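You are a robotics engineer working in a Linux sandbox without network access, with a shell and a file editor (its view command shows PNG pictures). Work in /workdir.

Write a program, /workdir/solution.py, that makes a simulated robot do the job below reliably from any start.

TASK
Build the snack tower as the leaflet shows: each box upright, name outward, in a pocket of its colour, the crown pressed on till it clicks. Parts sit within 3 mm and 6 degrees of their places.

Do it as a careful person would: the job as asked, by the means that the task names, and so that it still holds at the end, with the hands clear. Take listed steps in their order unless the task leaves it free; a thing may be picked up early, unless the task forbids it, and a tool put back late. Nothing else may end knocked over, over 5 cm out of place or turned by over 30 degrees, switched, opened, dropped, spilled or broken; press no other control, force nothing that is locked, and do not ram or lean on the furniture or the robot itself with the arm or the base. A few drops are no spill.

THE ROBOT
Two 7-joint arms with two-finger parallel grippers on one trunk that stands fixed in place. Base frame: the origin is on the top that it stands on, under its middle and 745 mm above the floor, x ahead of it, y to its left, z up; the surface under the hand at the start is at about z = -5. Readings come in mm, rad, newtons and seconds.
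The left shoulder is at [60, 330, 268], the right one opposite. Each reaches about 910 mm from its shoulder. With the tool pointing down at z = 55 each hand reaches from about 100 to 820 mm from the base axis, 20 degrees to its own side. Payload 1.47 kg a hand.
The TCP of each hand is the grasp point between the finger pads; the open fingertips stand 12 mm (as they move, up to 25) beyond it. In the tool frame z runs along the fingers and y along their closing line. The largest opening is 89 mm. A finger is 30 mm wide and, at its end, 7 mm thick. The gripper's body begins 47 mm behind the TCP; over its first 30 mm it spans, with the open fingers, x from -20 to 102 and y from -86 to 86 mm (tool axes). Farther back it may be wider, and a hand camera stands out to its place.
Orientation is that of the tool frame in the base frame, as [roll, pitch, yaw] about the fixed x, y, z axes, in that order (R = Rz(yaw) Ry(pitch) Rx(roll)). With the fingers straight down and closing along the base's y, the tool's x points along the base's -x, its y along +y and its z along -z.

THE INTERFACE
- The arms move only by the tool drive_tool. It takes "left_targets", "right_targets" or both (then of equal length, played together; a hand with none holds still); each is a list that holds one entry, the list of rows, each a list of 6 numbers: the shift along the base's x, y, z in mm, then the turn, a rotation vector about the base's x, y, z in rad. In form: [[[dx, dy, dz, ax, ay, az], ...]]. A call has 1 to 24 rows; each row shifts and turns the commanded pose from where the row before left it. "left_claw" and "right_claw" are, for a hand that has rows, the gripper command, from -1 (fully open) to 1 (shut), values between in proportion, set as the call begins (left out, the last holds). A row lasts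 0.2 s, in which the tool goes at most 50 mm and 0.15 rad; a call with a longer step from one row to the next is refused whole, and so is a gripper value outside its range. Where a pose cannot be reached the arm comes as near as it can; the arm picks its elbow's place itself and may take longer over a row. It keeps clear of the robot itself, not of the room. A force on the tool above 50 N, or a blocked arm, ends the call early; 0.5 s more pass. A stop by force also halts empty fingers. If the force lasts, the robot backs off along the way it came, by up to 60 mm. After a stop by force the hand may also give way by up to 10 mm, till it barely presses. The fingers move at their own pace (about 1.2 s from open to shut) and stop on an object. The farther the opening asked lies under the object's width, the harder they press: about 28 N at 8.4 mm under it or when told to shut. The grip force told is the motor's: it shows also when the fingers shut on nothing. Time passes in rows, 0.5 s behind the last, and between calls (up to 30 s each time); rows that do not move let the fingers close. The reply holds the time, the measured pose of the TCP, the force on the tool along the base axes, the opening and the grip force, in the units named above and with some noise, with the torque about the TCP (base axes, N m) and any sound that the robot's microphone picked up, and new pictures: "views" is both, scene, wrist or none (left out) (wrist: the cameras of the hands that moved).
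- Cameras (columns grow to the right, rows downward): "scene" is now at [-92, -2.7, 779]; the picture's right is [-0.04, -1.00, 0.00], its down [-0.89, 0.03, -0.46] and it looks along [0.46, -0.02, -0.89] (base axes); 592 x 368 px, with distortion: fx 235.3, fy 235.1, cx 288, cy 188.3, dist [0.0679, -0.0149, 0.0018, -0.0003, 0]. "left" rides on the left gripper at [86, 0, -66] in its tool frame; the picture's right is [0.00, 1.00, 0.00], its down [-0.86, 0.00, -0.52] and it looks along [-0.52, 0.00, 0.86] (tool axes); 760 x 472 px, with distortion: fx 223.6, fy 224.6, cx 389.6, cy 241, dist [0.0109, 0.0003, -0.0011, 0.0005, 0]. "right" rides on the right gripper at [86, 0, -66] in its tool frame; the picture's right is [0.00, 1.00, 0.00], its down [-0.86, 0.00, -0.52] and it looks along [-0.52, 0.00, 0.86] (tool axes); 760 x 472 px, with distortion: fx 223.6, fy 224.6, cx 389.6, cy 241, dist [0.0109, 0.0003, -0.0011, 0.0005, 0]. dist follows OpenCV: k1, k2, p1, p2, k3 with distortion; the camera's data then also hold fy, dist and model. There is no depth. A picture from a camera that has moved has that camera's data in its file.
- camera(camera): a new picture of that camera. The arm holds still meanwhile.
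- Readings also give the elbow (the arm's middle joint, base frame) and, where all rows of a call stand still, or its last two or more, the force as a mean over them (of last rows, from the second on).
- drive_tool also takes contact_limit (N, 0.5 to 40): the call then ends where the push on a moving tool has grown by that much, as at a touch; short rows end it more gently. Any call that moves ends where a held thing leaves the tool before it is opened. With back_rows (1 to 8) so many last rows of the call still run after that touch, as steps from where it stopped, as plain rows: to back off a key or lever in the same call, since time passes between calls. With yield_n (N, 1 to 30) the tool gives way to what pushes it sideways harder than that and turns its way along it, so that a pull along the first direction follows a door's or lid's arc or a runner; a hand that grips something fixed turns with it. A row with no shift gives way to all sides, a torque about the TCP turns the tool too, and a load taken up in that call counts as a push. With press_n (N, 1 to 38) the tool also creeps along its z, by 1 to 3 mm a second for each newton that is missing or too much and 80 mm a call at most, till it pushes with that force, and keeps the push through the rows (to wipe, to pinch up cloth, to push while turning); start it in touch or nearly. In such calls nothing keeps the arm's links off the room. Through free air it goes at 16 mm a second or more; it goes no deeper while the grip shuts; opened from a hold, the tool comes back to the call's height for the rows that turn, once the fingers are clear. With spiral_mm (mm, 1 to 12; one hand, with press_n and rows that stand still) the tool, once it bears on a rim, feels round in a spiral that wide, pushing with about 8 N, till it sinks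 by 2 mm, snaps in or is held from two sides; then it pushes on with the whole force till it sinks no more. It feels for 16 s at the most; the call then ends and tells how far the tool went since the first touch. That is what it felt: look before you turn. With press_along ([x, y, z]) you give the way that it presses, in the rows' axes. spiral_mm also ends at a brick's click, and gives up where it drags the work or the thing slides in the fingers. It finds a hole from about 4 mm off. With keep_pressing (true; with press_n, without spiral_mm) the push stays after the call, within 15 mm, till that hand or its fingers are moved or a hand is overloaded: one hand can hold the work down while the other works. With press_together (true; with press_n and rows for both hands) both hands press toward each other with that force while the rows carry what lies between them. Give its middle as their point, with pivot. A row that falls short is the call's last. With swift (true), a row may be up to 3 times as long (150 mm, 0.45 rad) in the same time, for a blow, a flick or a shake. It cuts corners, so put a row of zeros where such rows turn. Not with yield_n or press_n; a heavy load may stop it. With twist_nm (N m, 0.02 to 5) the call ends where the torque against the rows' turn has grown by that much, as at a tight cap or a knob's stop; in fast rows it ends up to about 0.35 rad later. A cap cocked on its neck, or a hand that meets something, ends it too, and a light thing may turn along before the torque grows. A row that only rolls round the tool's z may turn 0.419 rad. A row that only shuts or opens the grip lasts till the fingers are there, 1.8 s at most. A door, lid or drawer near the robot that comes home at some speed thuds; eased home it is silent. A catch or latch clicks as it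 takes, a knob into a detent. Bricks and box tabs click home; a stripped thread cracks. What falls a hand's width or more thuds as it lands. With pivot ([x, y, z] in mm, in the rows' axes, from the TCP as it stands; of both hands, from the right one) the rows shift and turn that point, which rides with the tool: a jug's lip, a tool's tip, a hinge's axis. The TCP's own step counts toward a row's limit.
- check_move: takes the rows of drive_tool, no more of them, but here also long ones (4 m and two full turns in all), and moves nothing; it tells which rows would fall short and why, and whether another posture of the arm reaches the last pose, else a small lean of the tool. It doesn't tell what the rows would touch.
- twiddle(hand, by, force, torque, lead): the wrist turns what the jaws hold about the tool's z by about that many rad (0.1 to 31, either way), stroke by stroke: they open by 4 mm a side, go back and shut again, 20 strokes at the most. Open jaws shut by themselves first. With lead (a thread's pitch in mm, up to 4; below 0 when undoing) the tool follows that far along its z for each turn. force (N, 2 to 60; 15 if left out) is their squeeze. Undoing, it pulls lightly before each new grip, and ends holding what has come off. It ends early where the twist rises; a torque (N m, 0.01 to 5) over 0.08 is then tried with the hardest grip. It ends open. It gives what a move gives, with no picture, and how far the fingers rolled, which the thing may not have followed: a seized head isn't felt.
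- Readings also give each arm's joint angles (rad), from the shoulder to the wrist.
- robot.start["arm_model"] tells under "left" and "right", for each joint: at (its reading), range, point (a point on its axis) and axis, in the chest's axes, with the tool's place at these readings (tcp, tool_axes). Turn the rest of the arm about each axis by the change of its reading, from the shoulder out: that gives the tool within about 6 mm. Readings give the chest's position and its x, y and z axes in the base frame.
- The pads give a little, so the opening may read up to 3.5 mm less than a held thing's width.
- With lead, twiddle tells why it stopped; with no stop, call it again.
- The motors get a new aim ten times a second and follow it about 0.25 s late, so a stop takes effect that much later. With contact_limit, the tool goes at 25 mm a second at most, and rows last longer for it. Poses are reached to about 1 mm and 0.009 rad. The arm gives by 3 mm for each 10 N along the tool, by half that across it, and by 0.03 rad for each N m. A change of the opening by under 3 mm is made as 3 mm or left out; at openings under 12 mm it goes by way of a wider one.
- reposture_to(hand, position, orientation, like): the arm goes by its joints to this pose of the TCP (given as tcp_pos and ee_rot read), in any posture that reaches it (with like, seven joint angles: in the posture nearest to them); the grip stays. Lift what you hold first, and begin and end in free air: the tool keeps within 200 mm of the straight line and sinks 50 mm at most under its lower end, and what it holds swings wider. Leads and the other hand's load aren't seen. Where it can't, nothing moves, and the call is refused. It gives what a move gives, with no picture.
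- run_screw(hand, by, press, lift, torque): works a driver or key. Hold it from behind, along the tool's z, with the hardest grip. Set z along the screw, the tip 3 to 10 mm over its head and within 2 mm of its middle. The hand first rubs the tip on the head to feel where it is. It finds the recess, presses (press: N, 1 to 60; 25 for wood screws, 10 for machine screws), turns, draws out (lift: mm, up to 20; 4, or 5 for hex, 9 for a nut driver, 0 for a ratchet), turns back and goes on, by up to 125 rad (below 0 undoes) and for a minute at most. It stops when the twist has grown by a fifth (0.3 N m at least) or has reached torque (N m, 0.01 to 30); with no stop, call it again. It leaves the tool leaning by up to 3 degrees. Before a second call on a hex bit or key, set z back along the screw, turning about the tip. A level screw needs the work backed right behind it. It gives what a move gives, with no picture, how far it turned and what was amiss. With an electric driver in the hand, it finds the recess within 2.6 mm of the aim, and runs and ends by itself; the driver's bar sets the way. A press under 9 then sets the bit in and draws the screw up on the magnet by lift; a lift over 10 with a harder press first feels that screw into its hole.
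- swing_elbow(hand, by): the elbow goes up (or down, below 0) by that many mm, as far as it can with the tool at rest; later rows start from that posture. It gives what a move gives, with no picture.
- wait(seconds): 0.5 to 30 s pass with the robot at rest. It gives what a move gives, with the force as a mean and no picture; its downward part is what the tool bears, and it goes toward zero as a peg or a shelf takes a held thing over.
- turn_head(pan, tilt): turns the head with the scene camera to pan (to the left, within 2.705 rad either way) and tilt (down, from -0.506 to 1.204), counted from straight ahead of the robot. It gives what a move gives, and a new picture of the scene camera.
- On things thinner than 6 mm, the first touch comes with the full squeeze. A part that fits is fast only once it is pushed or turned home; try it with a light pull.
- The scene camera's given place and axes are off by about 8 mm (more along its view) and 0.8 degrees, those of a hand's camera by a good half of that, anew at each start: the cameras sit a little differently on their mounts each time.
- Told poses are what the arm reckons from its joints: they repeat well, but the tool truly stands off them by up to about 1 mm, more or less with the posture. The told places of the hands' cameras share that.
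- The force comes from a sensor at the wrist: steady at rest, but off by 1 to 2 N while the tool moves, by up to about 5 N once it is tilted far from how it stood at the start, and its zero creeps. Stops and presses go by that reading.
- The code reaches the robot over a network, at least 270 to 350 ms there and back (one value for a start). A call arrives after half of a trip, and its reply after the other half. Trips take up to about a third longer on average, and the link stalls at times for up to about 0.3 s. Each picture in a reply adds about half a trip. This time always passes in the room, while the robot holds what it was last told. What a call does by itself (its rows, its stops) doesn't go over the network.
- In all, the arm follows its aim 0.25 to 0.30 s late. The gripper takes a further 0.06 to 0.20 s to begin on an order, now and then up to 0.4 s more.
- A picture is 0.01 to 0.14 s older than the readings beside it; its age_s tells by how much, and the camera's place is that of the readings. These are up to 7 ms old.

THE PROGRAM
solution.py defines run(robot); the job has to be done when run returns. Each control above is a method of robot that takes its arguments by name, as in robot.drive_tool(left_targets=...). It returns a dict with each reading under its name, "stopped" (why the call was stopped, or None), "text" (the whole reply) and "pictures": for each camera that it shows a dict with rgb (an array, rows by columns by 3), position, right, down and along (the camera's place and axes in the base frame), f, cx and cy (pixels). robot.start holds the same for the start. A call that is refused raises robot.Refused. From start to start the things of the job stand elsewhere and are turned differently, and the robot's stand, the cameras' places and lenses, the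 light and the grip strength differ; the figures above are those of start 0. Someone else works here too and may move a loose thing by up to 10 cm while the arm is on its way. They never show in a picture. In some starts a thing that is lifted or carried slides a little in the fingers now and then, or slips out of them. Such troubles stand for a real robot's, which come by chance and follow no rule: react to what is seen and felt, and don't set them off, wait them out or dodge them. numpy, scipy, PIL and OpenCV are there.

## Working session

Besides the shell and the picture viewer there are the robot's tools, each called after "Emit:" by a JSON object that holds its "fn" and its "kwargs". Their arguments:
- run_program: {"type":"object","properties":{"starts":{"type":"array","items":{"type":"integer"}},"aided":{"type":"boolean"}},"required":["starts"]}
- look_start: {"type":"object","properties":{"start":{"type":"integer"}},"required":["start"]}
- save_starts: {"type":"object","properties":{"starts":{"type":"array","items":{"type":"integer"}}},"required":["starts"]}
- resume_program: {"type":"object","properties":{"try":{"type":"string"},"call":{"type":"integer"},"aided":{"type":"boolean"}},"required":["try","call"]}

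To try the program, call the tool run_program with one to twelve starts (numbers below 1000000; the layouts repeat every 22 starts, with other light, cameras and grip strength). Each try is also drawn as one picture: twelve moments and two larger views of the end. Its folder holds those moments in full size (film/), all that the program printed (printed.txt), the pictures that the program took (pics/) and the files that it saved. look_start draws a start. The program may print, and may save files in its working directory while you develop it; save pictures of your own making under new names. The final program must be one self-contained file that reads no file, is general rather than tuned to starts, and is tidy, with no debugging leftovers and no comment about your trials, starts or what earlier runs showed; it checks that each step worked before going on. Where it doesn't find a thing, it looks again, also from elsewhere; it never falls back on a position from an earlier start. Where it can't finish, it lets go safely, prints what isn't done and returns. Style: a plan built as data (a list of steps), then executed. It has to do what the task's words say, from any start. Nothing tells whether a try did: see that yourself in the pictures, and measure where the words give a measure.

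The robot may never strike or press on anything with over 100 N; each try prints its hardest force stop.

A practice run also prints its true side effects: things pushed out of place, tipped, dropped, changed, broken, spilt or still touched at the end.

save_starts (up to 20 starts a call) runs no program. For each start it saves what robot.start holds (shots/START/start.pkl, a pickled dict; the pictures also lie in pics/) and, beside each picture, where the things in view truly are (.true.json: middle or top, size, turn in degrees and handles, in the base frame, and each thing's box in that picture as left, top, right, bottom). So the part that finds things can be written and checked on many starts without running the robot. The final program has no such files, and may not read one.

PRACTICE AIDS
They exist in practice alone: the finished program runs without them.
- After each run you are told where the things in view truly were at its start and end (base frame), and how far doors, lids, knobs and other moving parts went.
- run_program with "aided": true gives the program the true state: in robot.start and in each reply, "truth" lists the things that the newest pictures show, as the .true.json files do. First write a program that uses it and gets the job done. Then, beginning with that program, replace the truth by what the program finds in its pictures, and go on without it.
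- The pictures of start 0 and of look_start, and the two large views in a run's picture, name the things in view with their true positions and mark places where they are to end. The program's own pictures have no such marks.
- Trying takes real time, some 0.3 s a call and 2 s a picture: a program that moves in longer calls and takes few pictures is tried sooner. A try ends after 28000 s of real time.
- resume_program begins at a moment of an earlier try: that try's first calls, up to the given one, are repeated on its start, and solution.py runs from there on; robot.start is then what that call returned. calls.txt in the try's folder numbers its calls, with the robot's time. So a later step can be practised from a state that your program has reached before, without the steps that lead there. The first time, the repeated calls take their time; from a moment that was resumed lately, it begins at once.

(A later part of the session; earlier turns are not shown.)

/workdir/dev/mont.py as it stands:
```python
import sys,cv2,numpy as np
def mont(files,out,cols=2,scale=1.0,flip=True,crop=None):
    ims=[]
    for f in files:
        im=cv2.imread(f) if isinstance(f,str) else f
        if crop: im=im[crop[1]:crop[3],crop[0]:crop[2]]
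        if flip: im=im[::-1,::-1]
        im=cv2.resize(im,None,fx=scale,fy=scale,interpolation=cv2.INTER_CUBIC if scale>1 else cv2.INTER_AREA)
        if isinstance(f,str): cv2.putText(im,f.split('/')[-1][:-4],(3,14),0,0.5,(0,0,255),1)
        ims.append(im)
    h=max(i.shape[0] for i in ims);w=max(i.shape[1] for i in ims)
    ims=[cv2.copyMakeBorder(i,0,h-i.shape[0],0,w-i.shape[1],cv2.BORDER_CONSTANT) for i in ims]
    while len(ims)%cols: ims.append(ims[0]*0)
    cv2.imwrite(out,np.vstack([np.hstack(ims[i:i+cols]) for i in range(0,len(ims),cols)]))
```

```bash
cd /workdir && cat src/60* src/70*
```

```text
# ---------------------------------------------------------------- choosing grips and ways

HOVER = 115
PARKED = np.array([-2.4, 0.3, 1.6, 1.1, 0, 2.1, 0])
IDLE_BALLS = {side: robot_balls(other, PARKED) for side, other in zip(SIDES, SIDES[::-1])}
Station = namedtuple("Station", "cost tool way opening joints")
Move = namedtuple("Move", "cost side grip source pick goal place")


class Space:
    """What a hand has to keep off: the table, the parts, the clutter and the robot's trunk."""

    def __init__(self, scene, but=()):
        self.table = scene.table
        self.trees = [(cKDTree(scene.points(but)), 0), (scene.clutter, 8), (TRUNK, 0)]

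    def room(self, balls):
        """The least distance of any of the balls from all that."""
        centres, radii = balls[..., :3].reshape(-1, 3), balls[..., 3].ravel()
        gaps = [tree.query(centres, distance_upper_bound=radii.max() + 40)[0] - radii - margin
                for tree, margin in self.trees]
        return min(np.min(gaps), 3 * (centres[:, 2] - radii - self.table).min() + 3, 30)


def self_room(side, postures, hand, other_arm):
    """How near an arm, with these balls on its tool, comes to its own shoulder or the other arm."""
    tools, arm = arm_at(side, postures)
    hand = carried_balls(tools, hand)
    own = min(gap_between(np.r_[tip, links[-2:]], links[:3]) for tip, links in zip(hand, arm))
    return min(own, gap_between(np.concatenate([hand, arm[:, 2:]], 1), other_arm) - 10)


def column_distance(points):
    return np.min([length((points - shoulder)[..., :2]) for shoulder in SHOULDERS.values()], 0)


def swept(balls, way):
    return balls + np.array([0, 7, 15, 25, 40, 60, 85, HOVER])[:, None, None] * np.r_[way, 0]


class Site:
    """A pose of a thing, and the stations from which a hand can take it or leave it there."""

    def __init__(self, planner, space, thing, pose, seat=None, grips=None):
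        self.planner, self.space, self.thing, self.pose, self.seat = planner, space, thing, pose, seat
        self.grips = grips or thing.kind.grips
        self.tools = pose @ np.array([grip.tool for grip in self.grips])
        leans = np.arccos(-self.tools[:, 2, 2].clip(-1, 1)) / DEG
        self.least_costs = np.where(leans < 80, (leans / 22) ** 2, np.inf)
        self.entry, self.station = lru_cache(None)(self.entry), lru_cache(None)(self.station)

    def entry(self, index):
        """The room that the hand has in a grip, and the best way out for it."""
        tool, shape = self.tools[index], self.thing.shape
        hand = carried_balls(tool, hand_balls(round(self.grips[index].width + 6)))
        load = carried_balls(self.pose, shape.beads)
        best, most = (0, Z), self.space.room(hand)
        upward_only = self.seat is not None or self.thing.name == "topper" or tool[2, 2] < -0.99
        for way in [Z] if upward_only else [Z, -tool[:3, 2]]:
            if most > best[0] + 1.5:
                path = swept(hand, way)
                own = carried_balls(inverse(self.pose), path.reshape(-1, 4))
                room = self.space.room(path)
                if (room > best[0] + 1.5 and (shape.tree.query(own[:, :3])[0] - own[:, 3]).min() > 1
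                        and self.space.room(swept(load, way)) > min(self.space.room(load), 4) - 1.5):
                    best = room, way
        return best

    def station(self, side, index):
        """How the arm of one side comes to a grip, or None."""
        tool = self.tools[index]
        low = None if self.planner.has_failed(side, tool) else joints_for(side, tool)
        if low is None or not self.entry(index)[0]:
            return None
        room, way = self.entry(index)
        high = joints_for(side, frame(HOVER * way) @ tool, low)
        if high is None or abs(high - low).max() > 1.2:
            return None
        postures = np.array([low, high])
        arm_room = min(self.space.room(arm_at(side, postures)[1][:, 2:]),
                       self_room(side, postures, hand_balls(60), IDLE_BALLS[side]))
        if arm_room < 5:
            return None
        slack = np.minimum(postures - JOINT_RANGE[0], JOINT_RANGE[1] - postures).min()
        cost = (self.least_costs[index] + max(40 / room - 2, 0) + 30 / arm_room - 1
                + 20 * max(0.25 - slack, 0) + 0.5 * (low[2] ** 2 + low[4] ** 2))
        return Station(cost, tool, way, min(self.grips[index].width + 6 + min(room, 16), 88), high)


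class Planner:
    """Chooses which arm takes which part in which grip, and where it is set down on the way."""

    def __init__(self, scene):
        self.scene, self.failures = scene, []

    def has_failed(self, side, tool):
        return any(side == failed and is_near(tool, pose, 8, 8) for failed, pose in self.failures)

    def sites(self, thing, seats=(), grips=None):
        """The site where the thing is, and one for each of the seats."""
        space = Space(self.scene, [thing])
        return (Site(self, space, thing, thing.pose, None, grips),
                [Site(self, space, thing, self.scene.seat_pose(seat), seat, grips) for seat in seats])

    @staticmethod
    def best_move(pairs, limit=np.inf, sides=SIDES):
        """The cheapest move under a limit between any pair of sites, or None."""
        options = [(bound, n, index) for n, (source, goal) in enumerate(pairs)
                   for index, bound in enumerate(source.least_costs + goal.least_costs
                                                 + [grip.cost for grip in source.grips])]
        best = None
        for bound, n, index in sorted(options):
            if bound >= limit:
                break
            source, goal = pairs[n]
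            for side in sides:
                pick = source.station(side, index)
                place = pick and goal.station(side, index)
                cost = pick.cost + place.cost + source.grips[index].cost if place else np.inf
                if cost < limit:
                    best, limit = Move(cost, side, source.grips[index], source, pick, goal, place), cost - 0.5
        return best

    def free_sites(self, source, sides, near, rests=(np.eye(4),), shunned=()):
        """Sites on free parts of the table that the arms of these sides reach, near a point."""
        scene, thing = self.scene, source.thing
        obstacles = np.r_[scene.points([thing]), scene.clutter.data, TRUNK.data]
        spots = scene.table_spots
        for side in sides:
            spots = spots[abs(length((spots - SHOULDERS[side])[:, :2]) - 420) < 220]
        for point in shunned:
            spots = spots[length(spots - point) > 170]
        size = max(length(carried(rest, thing.shape.points)[:, :2]).max() for rest in rests)
        rooms = cKDTree(obstacles[:, :2]).query(spots[:, :2])[0] - size
        order = np.argsort(0.06 * length(spots - near) - rooms.clip(max=60))
        spots = spots[order[rooms[order] > 8]]
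        for _ in range(5):
            if len(spots):
                yield [Site(self, source.space, thing, frame(spots[0], turn(2, k * np.pi / 4)) @ rest,
                            None, source.grips) for rest in rests for k in range(8)]
                spots = spots[length(spots - spots[0]) > 80]

    def sides_for(self, sites):
        return [side for side in SIDES if self.best_move(list(zip(sites, sites)), sides=[side])]

    def relay(self, source, goals, limit):
        """The first of two moves that bring a thing to one of the goals by way of the table."""
        takers, givers = self.sides_for([source]), self.sides_for(goals)
        if not takers or not givers:
            return None
        needed = {sides[0] for sides in (takers, givers) if len(sides) == 1}
        rests = source.thing.kind.rests[:1 if source.pose[2, 2] > -0.3 else 3]
        best = None
        for sites in self.free_sites(source, needed, goals[0].pose[:3, 3], rests):
            for site in sites:
                first = self.best_move([(source, site)], limit)
                second = first and self.best_move([(site, goal) for goal in goals], limit - first.cost)
                if second:
                    best, limit = first, first.cost + second.cost - 1
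        return best

    def next_move(self, things, seats):
        """A move that brings one of the things to one of the seats, or nearer to that."""
        sites = [self.sites(thing, seats) for thing in things]
        move = self.best_move([(source, goal) for source, goals in sites for goal in goals])
        if move and move.cost < 30:
            return move
        for source, goals in sites:
            relay = self.relay(source, goals, move.cost - 8 if move else np.inf)
            if relay:
                return relay
        return move or self.clearing(things[0].pose[:3, 3], things)

    def base_shift(self):
        """A short move that takes the base away from the arms' columns, or None."""
        base = self.scene.the("base")
        spots = base.pose[:3, 3] + lattice(np.arange(-45, 46, 3), np.arange(-45, 46, 3), [0])
        shifts = length(spots - base.pose[:3, 3])
        others = cKDTree(np.r_[self.scene.points([base]), self.scene.clutter.data, TRUNK.data][:, :2])
        gains = column_distance(spots).clip(max=222) - column_distance(base.pose[:3, 3]) - 0.3 * shifts
        gains[(shifts > 45) | (others.query(spots[:, :2])[0] < 103)] = 0
        if gains.max() < 6:
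            return None
        source, _ = self.sites(base)
        goal = Site(self, source.space, base, frame(spots[gains.argmax()], base.pose[:3, :3]))
        return self.best_move([(source, goal)])

    def base_front(self):
        """The base's pose with that yellow pocket in front which faces the robot and is free."""
        poses = self.scene.the("base").pose @ spin(np.radians(QUARTERS))
        bows = carried(poses, -96 * Y)[:, 0]
        return poses[np.argmax(poses[:, 0, 1] + 0.1 * column_distance(bows).clip(max=195))]

    def lookouts(self, point, heading, sides):
        """Arms and postures from which a camera looks down on a point, from about a heading."""
        space = Space(self.scene)
        sides = sorted(sides, key=lambda side: length(SHOULDERS[side] - point))
        for side, distance, aside in product(sides, (250, 320, 400), (0, 50, -50, 95, -95)):
            eye = point + distance * turn(2, heading) @ turn(1, 32 * DEG) @ Z
            tool = frame(eye, turn(2, heading + np.pi + aside * DEG) @ DOWN) @ frame((-86, 0, 66))
            joints = joints_for(side, tool)
            if (joints is not None and space.room(robot_balls(side, joints)[2:]) > 10
                    and self_room(side, joints[None], hand_balls(89), IDLE_BALLS[side]) > 25):
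                yield side, joints

    def clearing(self, point, spared):
        """A move that takes the nearest loose part away from a point, or None."""
        loose_things = [thing for thing in self.scene.known(spared) if thing.parent is None
                        and thing.name not in ("base", "holder", "topper")]
        distances = {thing: length(carried(thing.pose, thing.shape.points) - point).min()
                     for thing in loose_things}
        for thing in sorted(loose_things, key=distances.get):
            source, _ = self.sites(thing)
            for side in self.sides_for([source]) if distances[thing] < 130 else ():
                for sites in self.free_sites(source, [side], point, shunned=[point]):
                    move = self.best_move([(source, site) for site in sites])
                    if move:
                        return move
        return None


def find_route(space, side, start, goal, hand, obstacles):
    """Postures that lead from start to goal, by straight joint moves, clear of everything.

    hand: the balls that ride on the tool.  obstacles: the balls of the other arm.
    """
    def room(postures):
        tools, arm = arm_at(side, postures)
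        return min(space.room(carried_balls(tools, hand)), space.room(arm[:, 2:]),
                   self_room(side, postures, hand, obstacles))

    def raised(posture, rise):
        return joints_for(side, frame(rise * Z) @ arm_at(side, posture)[0], posture)

    def is_clear(first, second):
        count = int(abs(second - first).max() / 0.05) + 2
        return room(np.linspace(first, second, count)) >= min(20, room(np.array([first, second])) - 3)

    middle = (start + goal) / 2
    detours = [[]] + [[raised(posture, rise) for posture in postures] for rise in (60, 130, 220)
                      for postures in ([middle], [start], [goal], [start, goal], [start, middle, goal])]
    for _ in range(150):
        via = (start + CHANCE.uniform(size=7) * (goal - start) + CHANCE.normal(0, 0.3, 7))
        detours.append([via.clip(*JOINT_RANGE)])
    for detour in detours:
        if all(via is not None and room(via[None]) > min(20, room(np.array([start, goal])) - 1)
               for via in detour):
            stops = [start] + detour + [goal]
            if all(map(is_clear, stops, stops[1:])):
                return stops[1:]
    return None


# ---------------------------------------------------------------- driving the robot

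class Setback(Exception):
    """Something went wrong that another attempt may mend."""


class OutOfReach(Setback):
    """The robot cannot make a move that the planner took for possible."""


class Rig:
    """The robot with its latest readings."""

    def __init__(self, robot):
        self.robot, self.reply, self.clicked = robot, robot.start, False
        self.arms = {side: Arm(self, side) for side in SIDES}

    def call(self, control, **arguments):
        try:
            reply = getattr(self.robot, control)(**arguments)
        except self.robot.Refused as refusal:
            raise OutOfReach(f"{control} was refused: {refusal}") from None
        if "left_tcp_pos" in reply:
            self.reply = reply
        self.clicked |= any(word in str(reply.get("heard")) for word in ("snap", "click"))
        return reply


class Arm:
    """One arm.  load: the thing in its hand, at the pose held in the tool's frame.
    way_out: the pose in free air from which the hand has come down.
    aim: the place that the TCP was last told to take."""

    def __init__(self, rig, side):
        self.rig, self.side, self.lens = rig, side, Lens()
        self.load = self.held = self.way_out = None
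        self.aim = self.reading("tcp_pos")

    def reading(self, name):
        return np.array(self.rig.reply[f"{self.side}_{name}"], float)

    @property
    def tool(self):
        rotation = Rotation.from_euler("xyz", self.reading("ee_rot"))
        return frame(self.reading("tcp_pos"), rotation.as_matrix())

    @property
    def joints(self):
        return self.reading("joint angles")

    @property
    def gap(self):
        return float(self.reading("finger_gap").clip(0, 89))

    @property
    def other(self):
        return self.rig.arms[SIDES[self.side == SIDES[0]]]

    def is_gripping(self):
        return self.gap > 1.5 and self.reading("grasp_force") > 3

    def act(self, control, aim, **arguments):
        """Makes a call that moves this arm; tells whether it was stopped on the way."""
        stopped = self.rig.call(control, **arguments)["stopped"]
        way, reached = unit(aim - self.aim), self.reading("tcp_pos")
        self.aim = self.aim + way * (way @ (reached - self.aim)) if stopped else aim
        if stopped and ("is now the measured" in stopped or length(self.aim - reached) > 5):
            self.aim = reached
        if self.load and not self.is_gripping():
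            thing, self.load = self.load, None
            thing.pose, thing.last_place = None, (self.tool @ self.held)[:3, 3]
            raise Setback(f"the {thing.name} slipped out of the hand")
        return bool(stopped)

    def drive(self, rows, **options):
        for first in range(0, len(rows), 24):
            part = np.array(rows[first:first + 24], float)
            options[f"{self.side}_targets"] = [part.tolist()]
            if self.act("drive_tool", self.aim + part[:, :3].sum(0), **options):
                return True
        return False

    def rows_to(self, pose, pace):
        twist = twist_between(frame(self.aim, self.tool[:3, :3]), pose)
        count = int(max(length(twist[:3]) / pace, length(twist[3:]) / 0.1)) + 1
        return [twist / count] * count

    def check_reach(self, pose):
        rows = {f"{self.side}_targets": [np.array(self.rows_to(pose, 30)[:24]).tolist()]}
        verdict = self.rig.call("check_move", **rows)["text"]
        if "would fall short" in verdict:
            raise OutOfReach(verdict)

    def glide(self, pose, pace=30):
        """Moves straight to a pose through free air, so many mm in a row."""
        if self.drive(self.rows_to(pose, pace)) or apart(self.tool, pose)[0] > 6:
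            self.aim = self.reading("tcp_pos")
            raise OutOfReach(f"the {self.side} hand did not get where it was sent")

    def feel(self, pose, pace, limit=5):
        """Moves slowly to a pose; tells whether it ended at a touch."""
        return self.drive(self.rows_to(pose, pace), contact_limit=limit)

    def withdraw(self):
        pose, self.way_out = self.way_out, None
        if pose is not None:
            try:
                self.drive(self.rows_to(pose, 20))
            except Setback:
                self.drive(self.rows_to(pose, 20))
                raise

    def go(self, joints):
        """Moves straight in its joints, in stages if the tool would swing wide."""
        change = abs(joints - self.joints).max()
        tools = arm_at(self.side, np.linspace(self.joints, joints, 21))[0]
        track = tools[:, :3, 3]
        if change < 0.02:
            return
        if (length(track - np.linspace(track[0], track[-1], 21)).max() < 150
                and track[:, 2].min() > track[[0, -1], 2].min() - 35):
            angles = Rotation.from_matrix(tools[-1, :3, :3]).as_euler("xyz")
            try:
                stopped = self.act("reposture_to", track[-1], hand=self.side, like=joints.tolist(),
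                                   position=track[-1].tolist(), orientation=angles.tolist())
            except OutOfReach:
                if change < 0.5:
                    self.check_reach(tools[-1])
                    return self.glide(tools[-1])
            else:
                if stopped:
                    raise OutOfReach(f"the {self.side} arm was stopped on its way")
                return
        self.go((self.joints + joints) / 2)
        if abs(joints - self.joints).max() > 0.8 * change:
            raise OutOfReach(f"the {self.side} arm does not take the posture asked")
        self.go(joints)

    def set_gap(self, gap):
        claw = float(np.clip(1 - gap / 44.5, -1, 1))
        self.drive([np.zeros(6)], **{f"{self.side}_claw": claw})

    def look(self):
        self.drive([np.zeros(6)], views="wrist")
        balls = np.r_[TRUNK_BALLS, arm_at(self.side, self.joints)[1][:8],
                      robot_balls(self.other.side, self.other.joints)]
        return View(self.rig.reply["pictures"][self.side], self.lens, self.tool, self.gap, balls)
```

```bash
cd /workdir && cat src/80*; cat dev/hook.py dev/d.py dev/ed.py dev/p1.py
```

```text
# ---------------------------------------------------------------- doing the job

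SURVEY = [("left", 400, 330, 180), ("left", 330, 130, -140), ("left", 430, 40, -70),
          ("left", 400, 200, 25), ("right", 270, -610, 150), ("right", 450, -330, 180),
          ("right", 330, -130, 140), ("right", 450, -480, 20)]
ATTEMPTS = 12


class Builder:
    """Carries out the steps of the plan."""

    def __init__(self, robot):
        self.rig, self.scene = Rig(robot), Scene()
        self.planner = Planner(self.scene)
        self.done, self.surveys, self.origin = [], 0, None

    # Moving about and looking

    def travel(self, arm, joints):
        """Takes an arm to a posture through free air, with the other arm out of the way."""
        if joints is not PARKED:
            self.park(arm.other)
        arm.withdraw()
        hand = hand_balls(round(arm.gap))
        if arm.load:
            hand = np.r_[hand, carried_balls(arm.held, arm.load.shape.beads)]
        route = find_route(Space(self.scene, [arm.load]), arm.side, arm.joints, joints, hand,
                           robot_balls(arm.other.side, arm.other.joints))
        if route is None:
            raise OutOfReach(f"there is no clear way for the {arm.side} arm")
        for posture in route:
            arm.go(posture)

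    def park(self, arm):
        if abs(arm.joints - PARKED).max() > 0.2:
            self.travel(arm, PARKED)

    def view_from(self, side, joints):
        arm = self.rig.arms[side]
        self.travel(arm, joints)
        if arm.gap < 88:
            arm.set_gap(89)
        return arm.look()

    def survey_views(self, paired):
        """Views of the whole table, each time from other angles."""
        views, aside = [], (0, 25, -25)[self.surveys % 3]
        self.surveys += 1
        for side, x, y, heading in SURVEY:
            tool = frame((x, y, 320), turn(2, (heading + aside) * DEG) @ DOWN)
            joints = joints_for(side, tool)
            if joints is not None and Space(self.scene).room(robot_balls(side, joints)[2:]) > 10:
                with suppress(OutOfReach):
                    pair = [self.view_from(side, joints)]
                    if paired:
                        self.rig.arms[side].glide(tool @ frame(40 * Y))
                        pair.append(self.rig.arms[side].look())
                    views += pair
        return views

    def views_around(self, point, sides=SIDES):
        """Near views of a point from up to three sides."""
        views = []
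        for heading in CHANCE.uniform(0, 2 * np.pi) + 2 * np.pi * spread(3, 1):
            for side, joints in self.planner.lookouts(point, heading, sides):
                with suppress(OutOfReach):
                    views.append(self.view_from(side, joints))
                    break
        return views

    def find(self, thing):
        """Looks for a thing around where it was last seen, then all over the table."""
        scene, thing.pose = self.scene, None
        if thing.last_place is not None:
            point = np.r_[thing.last_place[:2], scene.table]
            scene.search(thing, self.views_around(point), scene.spots(point))
        if thing.pose is None:
            scene.search(thing, self.survey_views(False), scene.spots())
        if thing.pose is None:
            raise Setback(f"the {thing.name} is nowhere to be seen")

    # Handling the parts

    @contextmanager
    def visit(self, arm, station):
        """Brings the arm over a station; one that proves out of reach is not planned again."""
        try:
            self.travel(arm, station.joints)
            arm.check_reach(station.tool)
            arm.way_out = arm.tool
            yield
        except OutOfReach:
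            self.planner.failures.append((arm.side, station.tool))
            raise

    def arm_for(self, move):
        if move is None:
            self.planner.failures.clear()
            raise Setback("no hand can get at the part")
        return self.rig.arms[move.side]

    def approach(self, arm, move):
        """Looks at the thing twice on the way down to it; returns the tool's pose in the grip."""
        scene, thing, station = self.scene, move.source.thing, move.pick
        for distance in (35, 0):
            view = arm.look()
            found = scene.track(thing, [view], facing=thing.seat is None)
            if not found:
                scene.forget(thing)
            if scene.review(view, [thing]) or not found:
                raise Setback("a part is no longer where it was")
            tool = thing.pose @ move.grip.tool
            if not is_near(tool, station.tool, 6, 10):
                raise Setback(f"the {thing.name} stands otherwise than it did")
            if distance:
                arm.glide(frame(distance * station.way) @ tool)
        return tool

    def take(self, arm, move):
        """Closes the hand on a thing."""
        thing, grip, station = move.source.thing, move.grip, move.pick
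        with self.visit(arm, station):
            arm.set_gap(station.opening)
            tool = self.approach(arm, move)
            if arm.feel(tool, 5) and not is_near(arm.tool, tool, 3, 3):
                raise OutOfReach(f"the hand met something beside the {thing.name}")
            arm.way_out = frame(HOVER * station.way) @ tool
            arm.set_gap(grip.width - thing.kind.squeeze)
            if not arm.is_gripping() or abs(arm.gap - grip.width) > 5:
                arm.set_gap(station.opening)
                self.scene.forget(thing)
                raise OutOfReach(f"the hand missed the {thing.name}")
        offset = (inverse(arm.tool) @ tool)[:3, 3] * (1, 0, 1)
        arm.load, arm.held, self.origin = thing, frame(offset) @ inverse(grip.tool), thing.pose
        thing.parent, thing.seat, self.rig.clicked = None, None, False

    def sight(self, arm, site):
        """Sees how the load sits in the hand; returns the tool's pose that puts it at the site."""
        scene, thing, view = self.scene, arm.load, arm.look()
        held = scene.track_in_hand(thing, view, arm.held)
        arm.held = arm.held if held is None else held
        if site.seat is None:
            return site.pose @ inverse(arm.held)
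        if held is None:
            raise OutOfReach(f"the {thing.name} has shifted in the hand")
        self.check_site(site, view)
        return scene.seat_pose(site.seat) @ inverse(arm.held)

    def check_site(self, site, view):
        under = self.scene.the(site.seat.step.sighted_by)
        if not self.scene.track(under, [view], loose(1, 1, 1)):
            self.scene.tower_in_doubt = True
            raise OutOfReach(f"the {under.name} is no longer where it was")

    def lower(self, arm, site, station):
        """Lowers the load until it rests, feeling for its seat if it does not sink in at once."""
        thing = arm.load
        above = frame(((thing.kind.sinks if site.seat or thing.name == "topper" else 2) + 6) * Z)
        tool = self.sight(arm, site)
        if not is_near(tool, station.tool, 15, 20):
            raise Setback(f"the {thing.name} has shifted in the hand")
        arm.feel(above @ tool, 5)
        for attempt in range(3):
            tool = self.sight(arm, site)
            if not is_near(frame(arm.aim, arm.tool[:3, :3]), above @ tool, 0.3, 0.5):
                arm.glide(frame(np.r_[tool[:2, 3], arm.aim[2]], tool[:3, :3]))
            arm.feel(frame(-4 * Z) @ tool, 2, 4)
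            if attempt and arm.tool[2, 3] > tool[2, 3] + 4.5:
                arm.drive([np.zeros(6)] * 3, press_n=8, spiral_mm=4, press_along=[0, 0, -1])
                arm.aim = arm.tool[:3, 3]
            if site.seat is None or arm.tool[2, 3] < tool[2, 3] + 4.5:
                return
            arm.glide(above @ tool)
        raise OutOfReach(f"the {thing.name} does not go down")

    def let_go(self, arm, site, station):
        """Opens the hand, draws it back and checks that the thing stands at the site."""
        scene, thing, arm.load = self.scene, arm.load, None
        scene.move(thing, arm.tool @ arm.held)
        arm.way_out = frame(arm.aim + HOVER * station.way, arm.tool[:3, :3])
        arm.set_gap(station.opening)
        arm.withdraw()
        view = arm.look()
        if site.seat:
            self.check_site(site, view)
        scene.move(thing, scene.seat_pose(site.seat) if site.seat else site.pose)
        if not self.rig.clicked and not scene.track(thing, [view]):
            scene.forget(thing)
            raise Setback(f"the {thing.name} did not stay where it was put")
        if site.seat:
            scene.settle(thing, site.seat)

    def put(self, arm, site, station):
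        with self.visit(arm, station):
            self.lower(arm, site, station)
        self.let_go(arm, site, station)

    def carry(self, move):
        arm = self.arm_for(move)
        self.take(arm, move)
        self.put(arm, move.goal, move.place)

    def slide(self, move, lift):
        """Moves a thing a short way, lifting it by so many mm only."""
        arm = self.arm_for(move)
        self.take(arm, move)
        tool = frame(arm.aim + lift * Z, arm.tool[:3, :3])
        arm.glide(tool)
        arm.feel(move.goal.pose @ inverse(move.source.pose) @ tool, 5)
        arm.feel(frame(-(lift + 3) * Z) @ arm.tool, 2, 8)
        self.let_go(arm, move.goal, move.place)

    def set_aside(self, arm):
        """Puts the load back where it came from, or else on a free spot."""
        thing, grips = arm.load, [Grip(inverse(arm.held), arm.gap + 2, 0)]
        self.scene.move(thing, self.origin)
        origin, _ = self.planner.sites(thing, grips=grips)
        others = self.planner.free_sites(origin, [arm.side], self.origin[:3, 3], thing.kind.rests)
        for site in chain([origin], *others):
            if np.isfinite(site.least_costs[0]) and site.station(arm.side, 0):
                return self.put(arm, site, site.station(arm.side, 0))
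        raise Setback(f"there is no place to put the {thing.name} down")

    def empty_hands(self):
        for arm in self.rig.arms.values():
            arm.withdraw()
            if arm.load:
                self.set_aside(arm)

    def recover(self):
        """Empties the hands, finds what is missing and puts back what has left its seat."""
        self.empty_hands()
        if self.scene.tower_in_doubt:
            self.inspect(Step("inspect", "base"))
        for thing in self.scene.things:
            if thing.pose is None or not (thing.faced or thing in self.scene.tower()):
                self.find(thing)
        for step in self.done:
            if step.action == "fit":
                self.fit(step)

    # The actions of the plan

    def survey(self, step):
        """Finds the parts and the clutter, and calibrates the cameras on the base."""
        scene, views = self.scene, self.survey_views(True)
        if not scene.read_survey(views):
            raise Setback(f"there is no base to be seen on the {step.part}")
        for side in SIDES[::-1]:
            views += self.views_around(scene.the("base").pose[:3, 3], [side])
        scene.refine(views)

    def stand(self, step):
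        """Slides the base clear of the robot if need be, and chooses its front."""
        move = self.planner.base_shift()
        if move:
            self.slide(move, 6)
        self.scene.move(self.scene.the(step.part), self.planner.base_front())

    def fit(self, step):
        """Brings all parts of a kind into their seats."""
        for _ in range(ATTEMPTS):
            things = [thing for thing in self.scene.named(step.part) if thing.seat is None]
            if not things:
                return
            self.carry(self.planner.next_move(things, self.scene.free_seats(step)))
        raise Setback(f"the {step.part} does not come to sit right")

    def inspect(self, step):
        """Looks at the tower from all sides, with the part in the middle of the pictures."""
        scene = self.scene
        views = self.views_around(scene.the(step.part).pose[:3, 3] + 30 * Z)
        scene.tower_in_doubt = not views or not scene.find_tower(views)
        if scene.tower_in_doubt:
            raise Setback("the base is not to be seen")
        for thing in scene.check_tower(views):
            raise Setback(f"a {thing.name} is out of its seat")

    def centre(self, step):
        """Shifts a part that has play in its seat until it sits in the middle."""
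        thing = self.scene.the(step.part)
        for distance, degrees in ((1.3, 3), (1.6, 3.5), (2, 4), (2.6, 5)):
            self.inspect(step)
            source, (goal,) = self.planner.sites(thing, [thing.seat])
            if is_near(frame(thing.pose[:3, 3] * (1, 1, 0) + goal.pose[2, 3] * Z, thing.pose[:3, :3]),
                       goal.pose, distance, degrees):
                return
            self.slide(self.planner.best_move([(source, goal)]), 2.5)
        raise Setback(f"the {thing.name} does not stay in the middle")

    def press(self, step):
        """Presses on the part with shut fingers until it clicks."""
        thing = self.scene.the(step.part)
        top = thing.shape.points[:, 2].max()
        site, _ = self.planner.sites(thing, grips=grips_at(top * Z, ALL_ROUND, 0, depth=-4, most=0))
        if not self.rig.clicked:
            move = self.planner.best_move([(site, site)])
            arm = self.arm_for(move)
            with self.visit(arm, move.pick):
                arm.set_gap(0)
                arm.feel(frame(-8 * Z) @ self.approach(arm, move), 5)
                rest = arm.reading("ft_force")[2]
                for _ in range(14):
                    if self.rig.clicked or arm.reading("ft_force")[2] - rest > 38:
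                        break
                    arm.drive([np.r_[-1.3 * Z, 0, 0, 0]])
                arm.withdraw()
        if not self.rig.clicked:
            self.scene.tower_in_doubt = True
            raise Setback(f"the {thing.name} did not click")

    def do(self, step):
        """Carries out a step, mending setbacks; tells whether that worked."""
        for _ in range(ATTEMPTS):
            try:
                if self.done:
                    self.recover()
                getattr(self, step.action)(step)
                self.done.append(step)
                return True
            except Setback as setback:
                print(f"{step.action} {step.part}: {setback}")
        return False

    def retire(self):
        """Sets down whatever is still held and takes the hands away."""
        for _ in range(3):
            with suppress(Setback):
                self.empty_hands()
        for arm in self.rig.arms.values():
            with suppress(Setback):
                if arm.load:
                    arm.load, arm.way_out = None, arm.tool
                    arm.feel(frame((self.scene.table + 30 - arm.aim[2]) * Z) @ arm.tool, 5, 3)
                    arm.set_gap(arm.gap + 14)
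                self.park(arm)


def run(robot):
    builder = Builder(robot)
    try:
        for step in PLAN:
            if not builder.do(step):
                break
    finally:
        builder.retire()
    undone = [f"{step.action} {step.part}" for step in PLAN[len(builder.done):]]
    print("Not done: " + ", ".join(undone) if undone else "The tower is built.")


# ---- dev hooks
import pickle as _pk, time as _tm, traceback as _tb, sys as _sys
np.set_printoptions(suppress=True, precision=1, linewidth=170)
_LOG=[];_B=[];_F=[]
def _p(*a):
    if not _F:_F.append(open('trace.txt','w'))
    print(*a,file=_F[0],flush=True)
_print=print
def print(*a,**k):
    _print(*a,**k)
    if 'file' not in k:_p('!!',*a)
def _tw(a,b,axes=np.eye(4)):
    t=twist_between(a,b);R=axes[:3,:3];return np.r_[t[:3]@R,t[3:]@R/DEG].round(1)
def _state():
    b=_B[0];sc=b.scene;ix=lambda t:None if t is None else sc.things.index(t)
    return dict(table=sc.table,things=[dict(vars(t),kind=None,shape=None,parent=ix(t.parent),seat=t.seat and (PLAN.index(t.seat.step),t.seat.turned)) for t in sc.things],
      arms={s:dict(error=a.lens.error,white=a.lens.white,load=ix(a.load),held=a.held,way_out=a.way_out) for s,a in b.rig.arms.items()},call=_N[0],done=len(b.done))
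_N=[0]
def _wrap(cls,name,after=None,before=None):
    f=getattr(cls,name)
    def g(*a,**k):
        c=before(*a,**k) if before else None
        try:r=f(*a,**k)
        except OutOfReach as e:
            if name=='call':_N[0]-=1;_p('   REFUSED',_N[0],str(e)[-50:],k.get('hand'),np.round(k.get('position',0)),np.round(k.get('like',0),2).tolist(),'from',a[0].arms[k.get('hand','left')].joints.round(2).tolist())
            raise
        if after:after(r,c,*a,**k)
        return r
    setattr(cls,name,g)
def _call(r,c,s,control,**k):
    if r.get('stopped') and 'changed by as much' not in r['stopped'] or r.get('heard'):_p('   call',_N[0],control,r.get('stopped'),r.get('heard'))
    if 'spiral_mm' in k:_p('   SPIRAL',_N[0],[l for l in r['text'].split('\n') if not l.startswith(('left_','right_','chest','head','time','left j','right j'))][:3])
    if control=='reposture_to' and abs(s.arms[k['hand']].joints-k['like']).max()>.25:_p('   POSTURE',_N[0],np.round(k['like'],2).tolist(),s.arms[k['hand']].joints.round(2).tolist())
def _count(*a,**k):_N[0]+=1
_wrap(Rig,'call',_call,_count)
def _look(v,c,a):
    pic=a.rig.reply['pictures'][a.side]
    _LOG.append(dict(side=a.side,pic={k:x for k,x in pic.items() if k!='rgb'},tool=v.tool,gap=a.gap,balls=v.balls,state=_state(),truth=a.rig.reply.get('truth'),by=_sys._getframe(2).f_code.co_name));v.n=len(_LOG)-1
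_wrap(Arm,'look',_look)
def _track(r,c,s,t,views,*a,**k):
    f=max(_J,key=lambda f:f.merit) if r and np.allclose(_J[-1].pose,t.pose) else _J[0];_LOG[views[-1].n].setdefault('tracked',[]).append((s.things.index(t),c,f.pose))
    if len(views)<8 or not r:_p('   track',t.name,[v.n for v in views],'OK' if r else 'LOST','m%.2f q%.2f s%.2f w%d n%d'%(f.merit,f.quality,f.support,f.weight,f.count),_tw(c,t.pose if r else f.pose,views[-1].tool),*(['off',_tw(s.seat_pose(t.seat),t.pose,s.seat_pose(t.seat))] if t.seat else []))
_wrap(Scene,'track',_track,lambda s,t,*a,**k:(_J.clear(),t.pose)[1])
_J=[]
_wrap(Scene,'judge',lambda r,*a,**k:_J.append(r))
def _carry(s,m,*a):
    if m:
        ln=lambda s:round(np.degrees(np.arccos(-s.tool[2,2].clip(-1,1))))
        _p('MOVE call %d t%d %s %s %s c%.0f w%d g%d lean %d/%d'%(_N[0],s.rig.reply['time'],m.source.thing.name,m.side,m.goal.seat.turned if m.goal.seat else 'RELAY',m.cost,m.grip.width,m.grip.cost,ln(m.pick),ln(m.place)),m.source.pose[:3,3],m.goal.pose[:3,3]);_ST[_N[0]]=_state()
_ST={}
_wrap(Builder,'carry',None,_carry);_wrap(Builder,'slide',None,_carry)
_wrap(Builder,'take',lambda r,c,s,a,m:_p('   held gap %.1f F %.1f'%(a.gap,a.reading('grasp_force')),_tw(inverse(m.grip.tool),a.held)))
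_wrap(Arm,'feel',lambda r,c,a,p,*x,**k:_p('   feel',x,r,_tw(p,a.tool),a.reading('ft_force')))
_wrap(Builder,'__init__',lambda r,c,s,*a:_B.insert(0,s))
_do=Builder.do
def _do2(b,step):
    R=globals().get('RESUME')
    if R:
        L=_pk.loads(R[0]);st=L['states'][R[1]]
        if not b.done:
            sc=b.scene;sc.table=st['table'];sc.clutter=cKDTree(L['clutter']);sc.table_spots=L['spots'];_N[0]=R[1]
            for t,d in zip(sc.things,st['things']):
                for k,x in d.items():
                    if k=='parent':t.parent=None if x is None else sc.things[x]
                    elif k=='seat':t.seat=x and Seat(PLAN[x[0]],x[1])
                    elif k not in('kind','shape'):setattr(t,k,x)
            for s,a in b.rig.arms.items():a.lens.shift(st['arms'][s]['error']);a.lens.white=st['arms'][s]['white']
        if len(b.done)<st['done']:b.done.append(step);return True
    _p('STEP call %d t%d'%(_N[0],b.rig.reply['time']),step.action,step.part);_ST[_N[0]]=_state()
    return _do(b,step)
Builder.do=_do2
_run=run
def run(robot):
    t0=_tm.time()
    try:_run(robot)
    except Exception:print(_tb.format_exc())
    finally:
        sc=_B[0].scene
        _pk.dump(dict(views=_LOG,states=_ST,end=_state(),clutter=sc.clutter.data,spots=sc.table_spots),open('log.pkl','wb'))
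        print('END real %d cpu %d sim %d calls %d pics %d'%(_tm.time()-t0,_tm.process_time(),_B[0].rig.reply['time'],_N[0],len(_LOG)))
import pickle,time,sys
from sol import *
from mont import mont
np.set_printoptions(suppress=True,precision=2,linewidth=170)
def toolof(r,s): return frame(r[s+'_tcp_pos'],Rotation.from_euler('xyz',r[s+'_ee_rot']).as_matrix())
def views_of(log,lenses):
    V=[]
    for l in log:
        s=l.get('side','left')
        if s+'_tcp_pos' in l.get('reply',{}): t,g=toolof(l['reply'],s),l['reply'][s+'_finger_gap']
        elif 'pos' in l: t,g=frame(l['pos'],Rotation.from_euler('xyz',l['rot']).as_matrix()),l.get('gap',89)
        else: t,g=frame(l['pic']['position'],np.array([l['pic'][k] for k in ('right','down','along')]).T)@inverse(frame((86.7,.2,-65.8),np.array([[0,1,0],[-.857,0,-.515],[-.515,0,.857]]).T)),89
        balls=TRUNK_BALLS
        if s+'_tcp_pos' in l.get('reply',{}):
            for a in SIDES:
                T,b=arm_at(a,np.array(l['reply'][a+'_joint angles']));balls=np.r_[balls,b[:8]] if a==s else np.r_[balls,b,carried_balls(T,hand_balls(89)[-14:])]
        v=View(l['pic'],lenses[s],t,g,balls);v.side=s;V.append(v)
    return V
def truepose(t):
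    T=frame([*t['centre'][:2],t['foot_top_z'][0]],turn(2,t['yaw']*DEG))
    return T@frame((0,6.2,0)) if 'hoop' in t['name'] else T
def overlay(v,shape,pose,bodies=[],S=400,r=None,text=''):
    e=EdgeSearch(v,shape,pose,2,bodies)
    uv=v.project(carried(pose,shape.edges[:,:3]))[0].clip(0,v.size);ctr=(uv.max(0)+uv.min(0))/2;r=r or (uv.max(0)-uv.min(0)).max()/2+10;k=S/(2*r)
    M=np.array([[-k,0,S/2+k*ctr[0]],[0,-k,S/2+k*ctr[1]]])
    im=cv2.warpAffine(v.rgb[:,:,::-1].copy(),M,(S,S),flags=cv2.INTER_CUBIC)
    if e.count:
        pl,w=e.nearest(np.zeros(e.count),.8)
        for q,ww in zip(e.pixels@M[:,:2].T+M[:,2],w): cv2.circle(im,(int(round(q[0])),int(round(q[1]))),1,(255,255,0) if ww>.4 else (0,0,255),-1)
    cv2.putText(im,text,(3,14),0,.5,(0,0,255),1)
    return im
def xyzw(T): return np.r_[T[:3,3],np.degrees(np.arctan2(T[1,0],T[0,0])),np.degrees(np.arccos(np.clip(T[2,2],-1,1)))].round(1)
def lens0():
    L={'left':Lens(),'right':Lens()};c=pickle.load(open('c0.pkl','rb'))[2];L['left'].shift(np.r_[c[:3],c[3:]/100]);return L
def ortho(v,o,ex,ey,w,h,k,step=10):
    U,W=np.meshgrid((np.arange(int(w*k))-w*k/2)/k,(h*k-np.arange(int(h*k)))/k)
    P=np.array(o)+U[...,None]*np.array(ex)+W[...,None]*np.array(ey)
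    im=cv2.remap(v.rgb[:,:,::-1].copy(),v.project(P)[0].astype(np.float32),None,cv2.INTER_CUBIC);ov=im.copy()
    if step:
        for z in range(0,int(h),step): cv2.line(ov,(0,int((h-z)*k)),(im.shape[1],int((h-z)*k)),(255,255,0),1)
        for x in range(-int(w/2)//step*step,int(w/2)+1,step): cv2.line(ov,(int((x+w/2)*k),0),(int((x+w/2)*k),im.shape[0]),(255,255,0) if x else (0,0,255),1)
    return cv2.addWeighted(im,.65,ov,.35,0)
PAL=np.array([(0,0,0),(200,200,200),(255,128,0),(0,255,255),(0,160,0),(255,150,180),(160,0,120),(150,150,255),(120,0,255),(0,100,180),(255,255,255)],np.uint8)
def load(n):
    log=pickle.load(open(f'surv/{n}.pkl','rb'));L={'left':Lens(),'right':Lens()};V=views_of(log,L);E,P,names=pickle.load(open('cal.pkl','rb'))[n]
    for s in L:L[s].shift(E[s]);L[s].balance([v for v in V if v.side==s])
    return log,L,V,P,names
NM={'tower base':'base','tower drum':'drum','upper tier':'tier','wafer snack box':'yellow box','cracker snack box':'green box','coconut snack box':'purple box','large ribbon hoop':'large hoop','small ribbon hoop':'small hoop'}
def mapof(sc,k=.42,text=''):
    im=np.full((int(1100*k),int(1800*k),3),255,np.uint8);px=lambda P:np.c_[(1000-P[:,1])*k,(900-P[:,0])*k].astype(int)
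    C=sc.clutter.data;C=C[np.argsort(C[:,2])];col=cv2.applyColorMap((C[:,2]/450*255).clip(0,255).astype(np.uint8)[:,None],cv2.COLORMAP_JET)[:,0]
    for p,c in zip(px(C),col):cv2.circle(im,tuple(map(int,p)),1,tuple(map(int,c)),-1)
    for p in px(TRUNK.data[::5]):cv2.circle(im,tuple(map(int,p)),0,(0,0,0),-1)
    for t in sc.known():
        for p,c in zip(px(carried(t.pose,t.shape.patches[:,:3])),t.shape.patches[:,6].astype(int)):
            if c<10:cv2.circle(im,tuple(map(int,p)),0,tuple(int(x*.85) for x in PAL[c]),-1)
    cv2.putText(im,text,(5,25),0,.8,(0,0,0),2);im[-1]=0;im[:,-1]=0
    return im

def scene_of(n):
    sc=Scene();sc.table,P,C=pickle.load(open(f'surv/things{n}.pkl','rb'));sc.clutter=cKDTree(C)
    for t,p in zip(sc.things,P):sc.move(t,p)
    sc.map_table();return sc
import glob
class Run:
    def __init__(s,name):
        s.dir=glob.glob(f'/workdir/runs/{name}')[0];s.log=pickle.load(open(s.dir+'/log.pkl','rb'));s.V=s.log['views']
        s.files=sorted([f for f in glob.glob(s.dir+'/pics/*.png') if not f.split('/')[-1].startswith('000')],key=lambda f:int(f.split('/')[-1].split('_')[0]))
        s.L={a:Lens() for a in SIDES}
        for a in SIDES:e=s.log['end']['arms'][a];s.L[a].shift(e['error']);s.L[a].white=e['white']
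    def view(s,n):
        l=s.V[n];v=View(dict(l['pic'],rgb=cv2.imread(s.files[n])[:,:,::-1]),s.L[l['side']],l['tool'],l['gap'],l['balls']);v.n=n;v.side=l['side'];return v
    def scene(s,n):
        st=s.log['end'] if n is None else s.V[n]['state'];sc=Scene();sc.table=st['table'];sc.clutter=cKDTree(s.log['clutter']);sc.table_spots=s.log['spots']
        for t,d in zip(sc.things,st['things']):
            for k,x in d.items():
                if k=='parent':t.parent=None if x is None else sc.things[x]
                elif k=='seat':t.seat=x and Seat(PLAN[x[0]],x[1])
                elif k not in('kind','shape'):setattr(t,k,x)
        return sc
    def show(s,n,k=0,S=380,**kw):
        sc=s.scene(n);i,a,b=s.V[n]['tracked'][k];t=sc.things[i]
        return overlay(s.view(n),t.shape,b,sc.bodies([t]),S,text=f'{n} {t.name}',**kw)
def sub(p,*pairs):
    """pairs: old,new ; old may be (from,upto) marks"""
    p=p if p[0]=='/' else '/workdir/src/'+p;s=open(p).read()
    for a,b in zip(pairs[::2],pairs[1::2]):
        if isinstance(a,tuple):
            i=s.index(a[0]);j=s.index(a[1],i+1) if a[1] else len(s);s=s[:i]+b+s[j:]
        else:
            assert s.count(a)==1,(a,s.count(a));s=s.replace(a,b)
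    open(p,'w').write(s)
from d import *
def desc(m):
    ln=lambda s:round(np.degrees(np.arccos(-s.tool[2,2].clip(-1,1))));i=[g is m.grip for g in m.source.grips].index(True)
    return '%s %s%s c%.0f w%d g%d lean %d/%d room %.0f/%.0f'%(m.source.thing.name[:7],m.side[0],'' if m.goal.seat else ' RELAY',m.cost,m.grip.width,m.grip.cost,ln(m.pick),ln(m.place),m.source.entry(i)[0],m.goal.entry(i)[0])
for n in map(int,sys.argv[1:]):
    sc=scene_of(n);pl=Planner(sc);t0=time.time();o=[];b=sc.the('base');sides='';q=dict.fromkeys(SIDES,PARKED);vias=0
    m=pl.base_shift()
    if m:o.append('SHIFT %d'%apart(b.pose,m.goal.pose)[0]);sc.move(b,m.goal.pose)
    sc.move(b,pl.base_front())
    for st in PLAN:
        if st.action!='fit':continue
        for it in range(10):
            th=[t for t in sc.named(st.part) if t.parent is None]
            if not th:break
            seats=sc.free_seats(st)
            m=pl.next_move(th,seats)
            if m is None:
                o.append('FAIL %s %s'%(st.part,th[0].pose[:2,3].round()));t=th[0];sc.move(t,sc.seat_pose(seats[0]));t.parent=sc.the(st.on);t.seat=seats[0];continue
            t=m.source.thing;sides+=m.side[0]
            hand=hand_balls(round(m.pick.opening))
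            r1=find_route(Space(sc),m.side,q[m.side],m.pick.joints,hand,IDLE_BALLS[m.side])
            r2=find_route(Space(sc,[t]),m.side,m.pick.joints,m.place.joints,np.r_[hand,carried_balls(inverse(m.grip.tool),t.shape.beads)],IDLE_BALLS[m.side]);q=dict.fromkeys(SIDES,PARKED);q[m.side]=m.place.joints
            if r1 is None or r2 is None:o.append('NOROUTE %s %d'%(t.name,r1 is None))
            else: vias+=len(r1)+len(r2)-2
            if m.cost>14 or not m.goal.seat:o.append(desc(m))
            sc.move(t,m.goal.pose)
            if m.goal.seat:t.parent=sc.the(st.on);t.seat=m.goal.seat
    print(n,round(time.time()-t0),sides,vias,' | '.join(o),flush=True)
```

```bash
cd /workdir/runs && grep -n -B6 -A3 "slipped" 018_start11/trace.txt | cut -c1-200; echo ......; grep -n -B3 "otherwise" 018_start3/trace.txt | cut -c1-170 | head -50
```

```text
59-   track yellow box [42] OK m1.85 q1.07 s1.21 w1602 n119 [ 0.4  0.1 -0.1 -0.2  0.  -0.6]
60-   track yellow box [43] OK m1.78 q1.16 s1.08 w4518 n119 [-0.3 -0.3  0.1 -0.1 -0.  -0.4]
61-   feel (5,) False [-0.1  0.5 -0.  -0.   0.3 -0.3] [-0.1  0.   0.3]
62-   held gap 40.8 F 9.5 [ 0.6  0.  -0.3  0.   0.   0. ]
63-   call 146 reposture_to stopped (left hand): the held thing left the tool; the commanded pose is now the measured one thud
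64-   POSTURE 146 [0.92, -0.09, -0.03, 2.19, -0.13, 1.27, -0.45] [0.34, -0.33, 0.08, 2.44, -0.16, 1.2, -0.76]
65:!! fit yellow box: the yellow box slipped out of the hand
66-MOVE call 153 t375 yellow box left RELAY c33 w42 g5 lean 15/75 [363.5 283.8   6.8] [332.  242.   -2.2]
67-   track yellow box [47] OK m1.94 q1.12 s1.27 w3817 n103 [-0.  -0.   0.  -0.   0.  -0.1]
68-   track yellow box [48] OK m1.79 q1.17 s1.09 w7386 n103 [-0.3 -0.1  0.1  0.   0.   0.1]
--
129-MOVE call 252 t580 green box right 315 c3 w18 g0 lean 15/15 [ 64.4 110.5  -2.1] [279.1  29.5  13.2]
130-   track green box [72] OK m2.00 q1.33 s1.21 w947 n54 [-0.4 -0.9 -0.1  0.2 -0.  -0.6]
131-   track green box [73] OK m2.11 q1.41 s1.27 w2807 n78 [ 0.1 -0.1  0.  -0.  -0.   0.2]
132-   feel (5,) False [ 0.2 -0.  -0.5 -0.3  0.1  0.1] [-0.3  0.6 -0.5]
133-   held gap 17.2 F 11.5 [ 0.3  0.  -0.5  0.   0.   0. ]
134-   call 264 drive_tool stopped in row 5 (right hand): the held thing left the tool; the commanded pose is now the measured one None
135:!! fit green box: the green box slipped out of the hand
136-MOVE call 277 t639 green box right 315 c3 w18 g0 lean 15/15 [ 65.3 110.4  -2.1] [279.1  29.5  13.2]
137-   track green box [76] OK m1.98 q1.33 s1.18 w1099 n54 [-0.  -0.2 -0.  -0.1 -0.   0.5]
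138-   track green box [77] OK m2.08 q1.40 s1.24 w2629 n77 [ 0.5 -0.1  0.1  0.1 -0.  -0.4]
......
151-   track large hoop [74] OK m1.20 q0.72 s0.77 w3359 n179 [-3.3  2.2  0.   0.  -0.   0. ]
152-MOVE call 263 t595 large hoop left 0 c2 w52 g0 lean 0/0 [323.6  96.3 -11. ] [ 273.8 -113.6   20.5]
153-   track large hoop [75] OK m1.66 q1.01 s1.06 w2620 n145 [-3.6 -3.6 -0.   0.  -0.  -1.5]
154:!! fit large hoop: the large hoop stands otherwise than it did
--
572-   track large hoop [264] OK m1.09 q0.58 s0.74 w3374 n123 [ 2.6 -1.3 -0.1 -0.  -0.  -0. ]
573-MOVE call 1006 t1966 large hoop right RELAY c0 w52 g0 lean 0/0 [198.7 112.6 -11. ] [200. 110. -11.]
574-   track large hoop [265] OK m1.14 q0.69 s0.73 w3459 n130 [ 0.   0.1  0.   0.   0.  -4.5]
575:!! fit purple box: the large hoop stands otherwise than it did
576-MOVE call 1011 t1972 large hoop right RELAY c0 w52 g0 lean 0/0 [198.8 112.6 -11. ] [200. 110. -11.]
577-   track large hoop [266] OK m1.17 q0.66 s0.78 w3364 n130 [-0.1 -0.  -0.  -0.   0.   3. ]
578-   track large hoop [267] OK m1.18 q0.83 s0.69 w8254 n114 [-2.6 -0.2  0.   0.   0.   1.5]
579:!! fit purple box: the large hoop stands otherwise than it did
--
609-   track large hoop [282] OK m1.16 q0.72 s0.73 w3528 n126 [ 1.1 -1.4 -0.   0.   0.   0. ]
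610-MOVE call 1074 t2076 large hoop right RELAY c0 w52 g0 lean 0/0 [198.6 111.1 -11. ] [200. 110. -11.]
611-   track large hoop [283] OK m1.14 q0.64 s0.75 w3464 n130 [ 0.4 -0.1  0.   0.  -0.  -6. ]
612:!! fit purple box: the large hoop stands otherwise than it did
613-MOVE call 1079 t2082 large hoop right RELAY c0 w52 g0 lean 0/0 [198.6 111.5 -11. ] [200. 110. -11.]
614-   track large hoop [284] OK m1.07 q0.54 s0.75 w3295 n130 [ 0.1  0.  -0.   0.   0.   4.5]
615:!! fit purple box: the large hoop stands otherwise than it did
--
652-   track large hoop [304] OK m1.11 q0.64 s0.73 w3408 n122 [ 2.5 -0.8 -0.1 -0.   0.  -0. ]
653-MOVE call 1162 t2233 large hoop right RELAY c0 w52 g0 lean 0/0 [199.2 112.5 -11. ] [200. 110. -11.]
654-   track large hoop [305] OK m1.14 q0.61 s0.78 w3298 n130 [ 0.2 -0.2 -0.   0.   0.  -4.5]
655:!! fit purple box: the large hoop stands otherwise than it did
656-MOVE call 1167 t2239 large hoop right RELAY c0 w52 g0 lean 0/0 [199.  112.7 -11. ] [200. 110. -11.]
657-   track large hoop [306] OK m1.11 q0.62 s0.74 w3379 n130 [ 0.2  0.2 -0.   0.   0.   3. ]
658-   track large hoop [307] OK m1.29 q0.96 s0.72 w8007 n114 [-2.7  2.1  0.   0.   0.   3. ]
659:!! fit purple box: the large hoop stands otherwise than it did
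```

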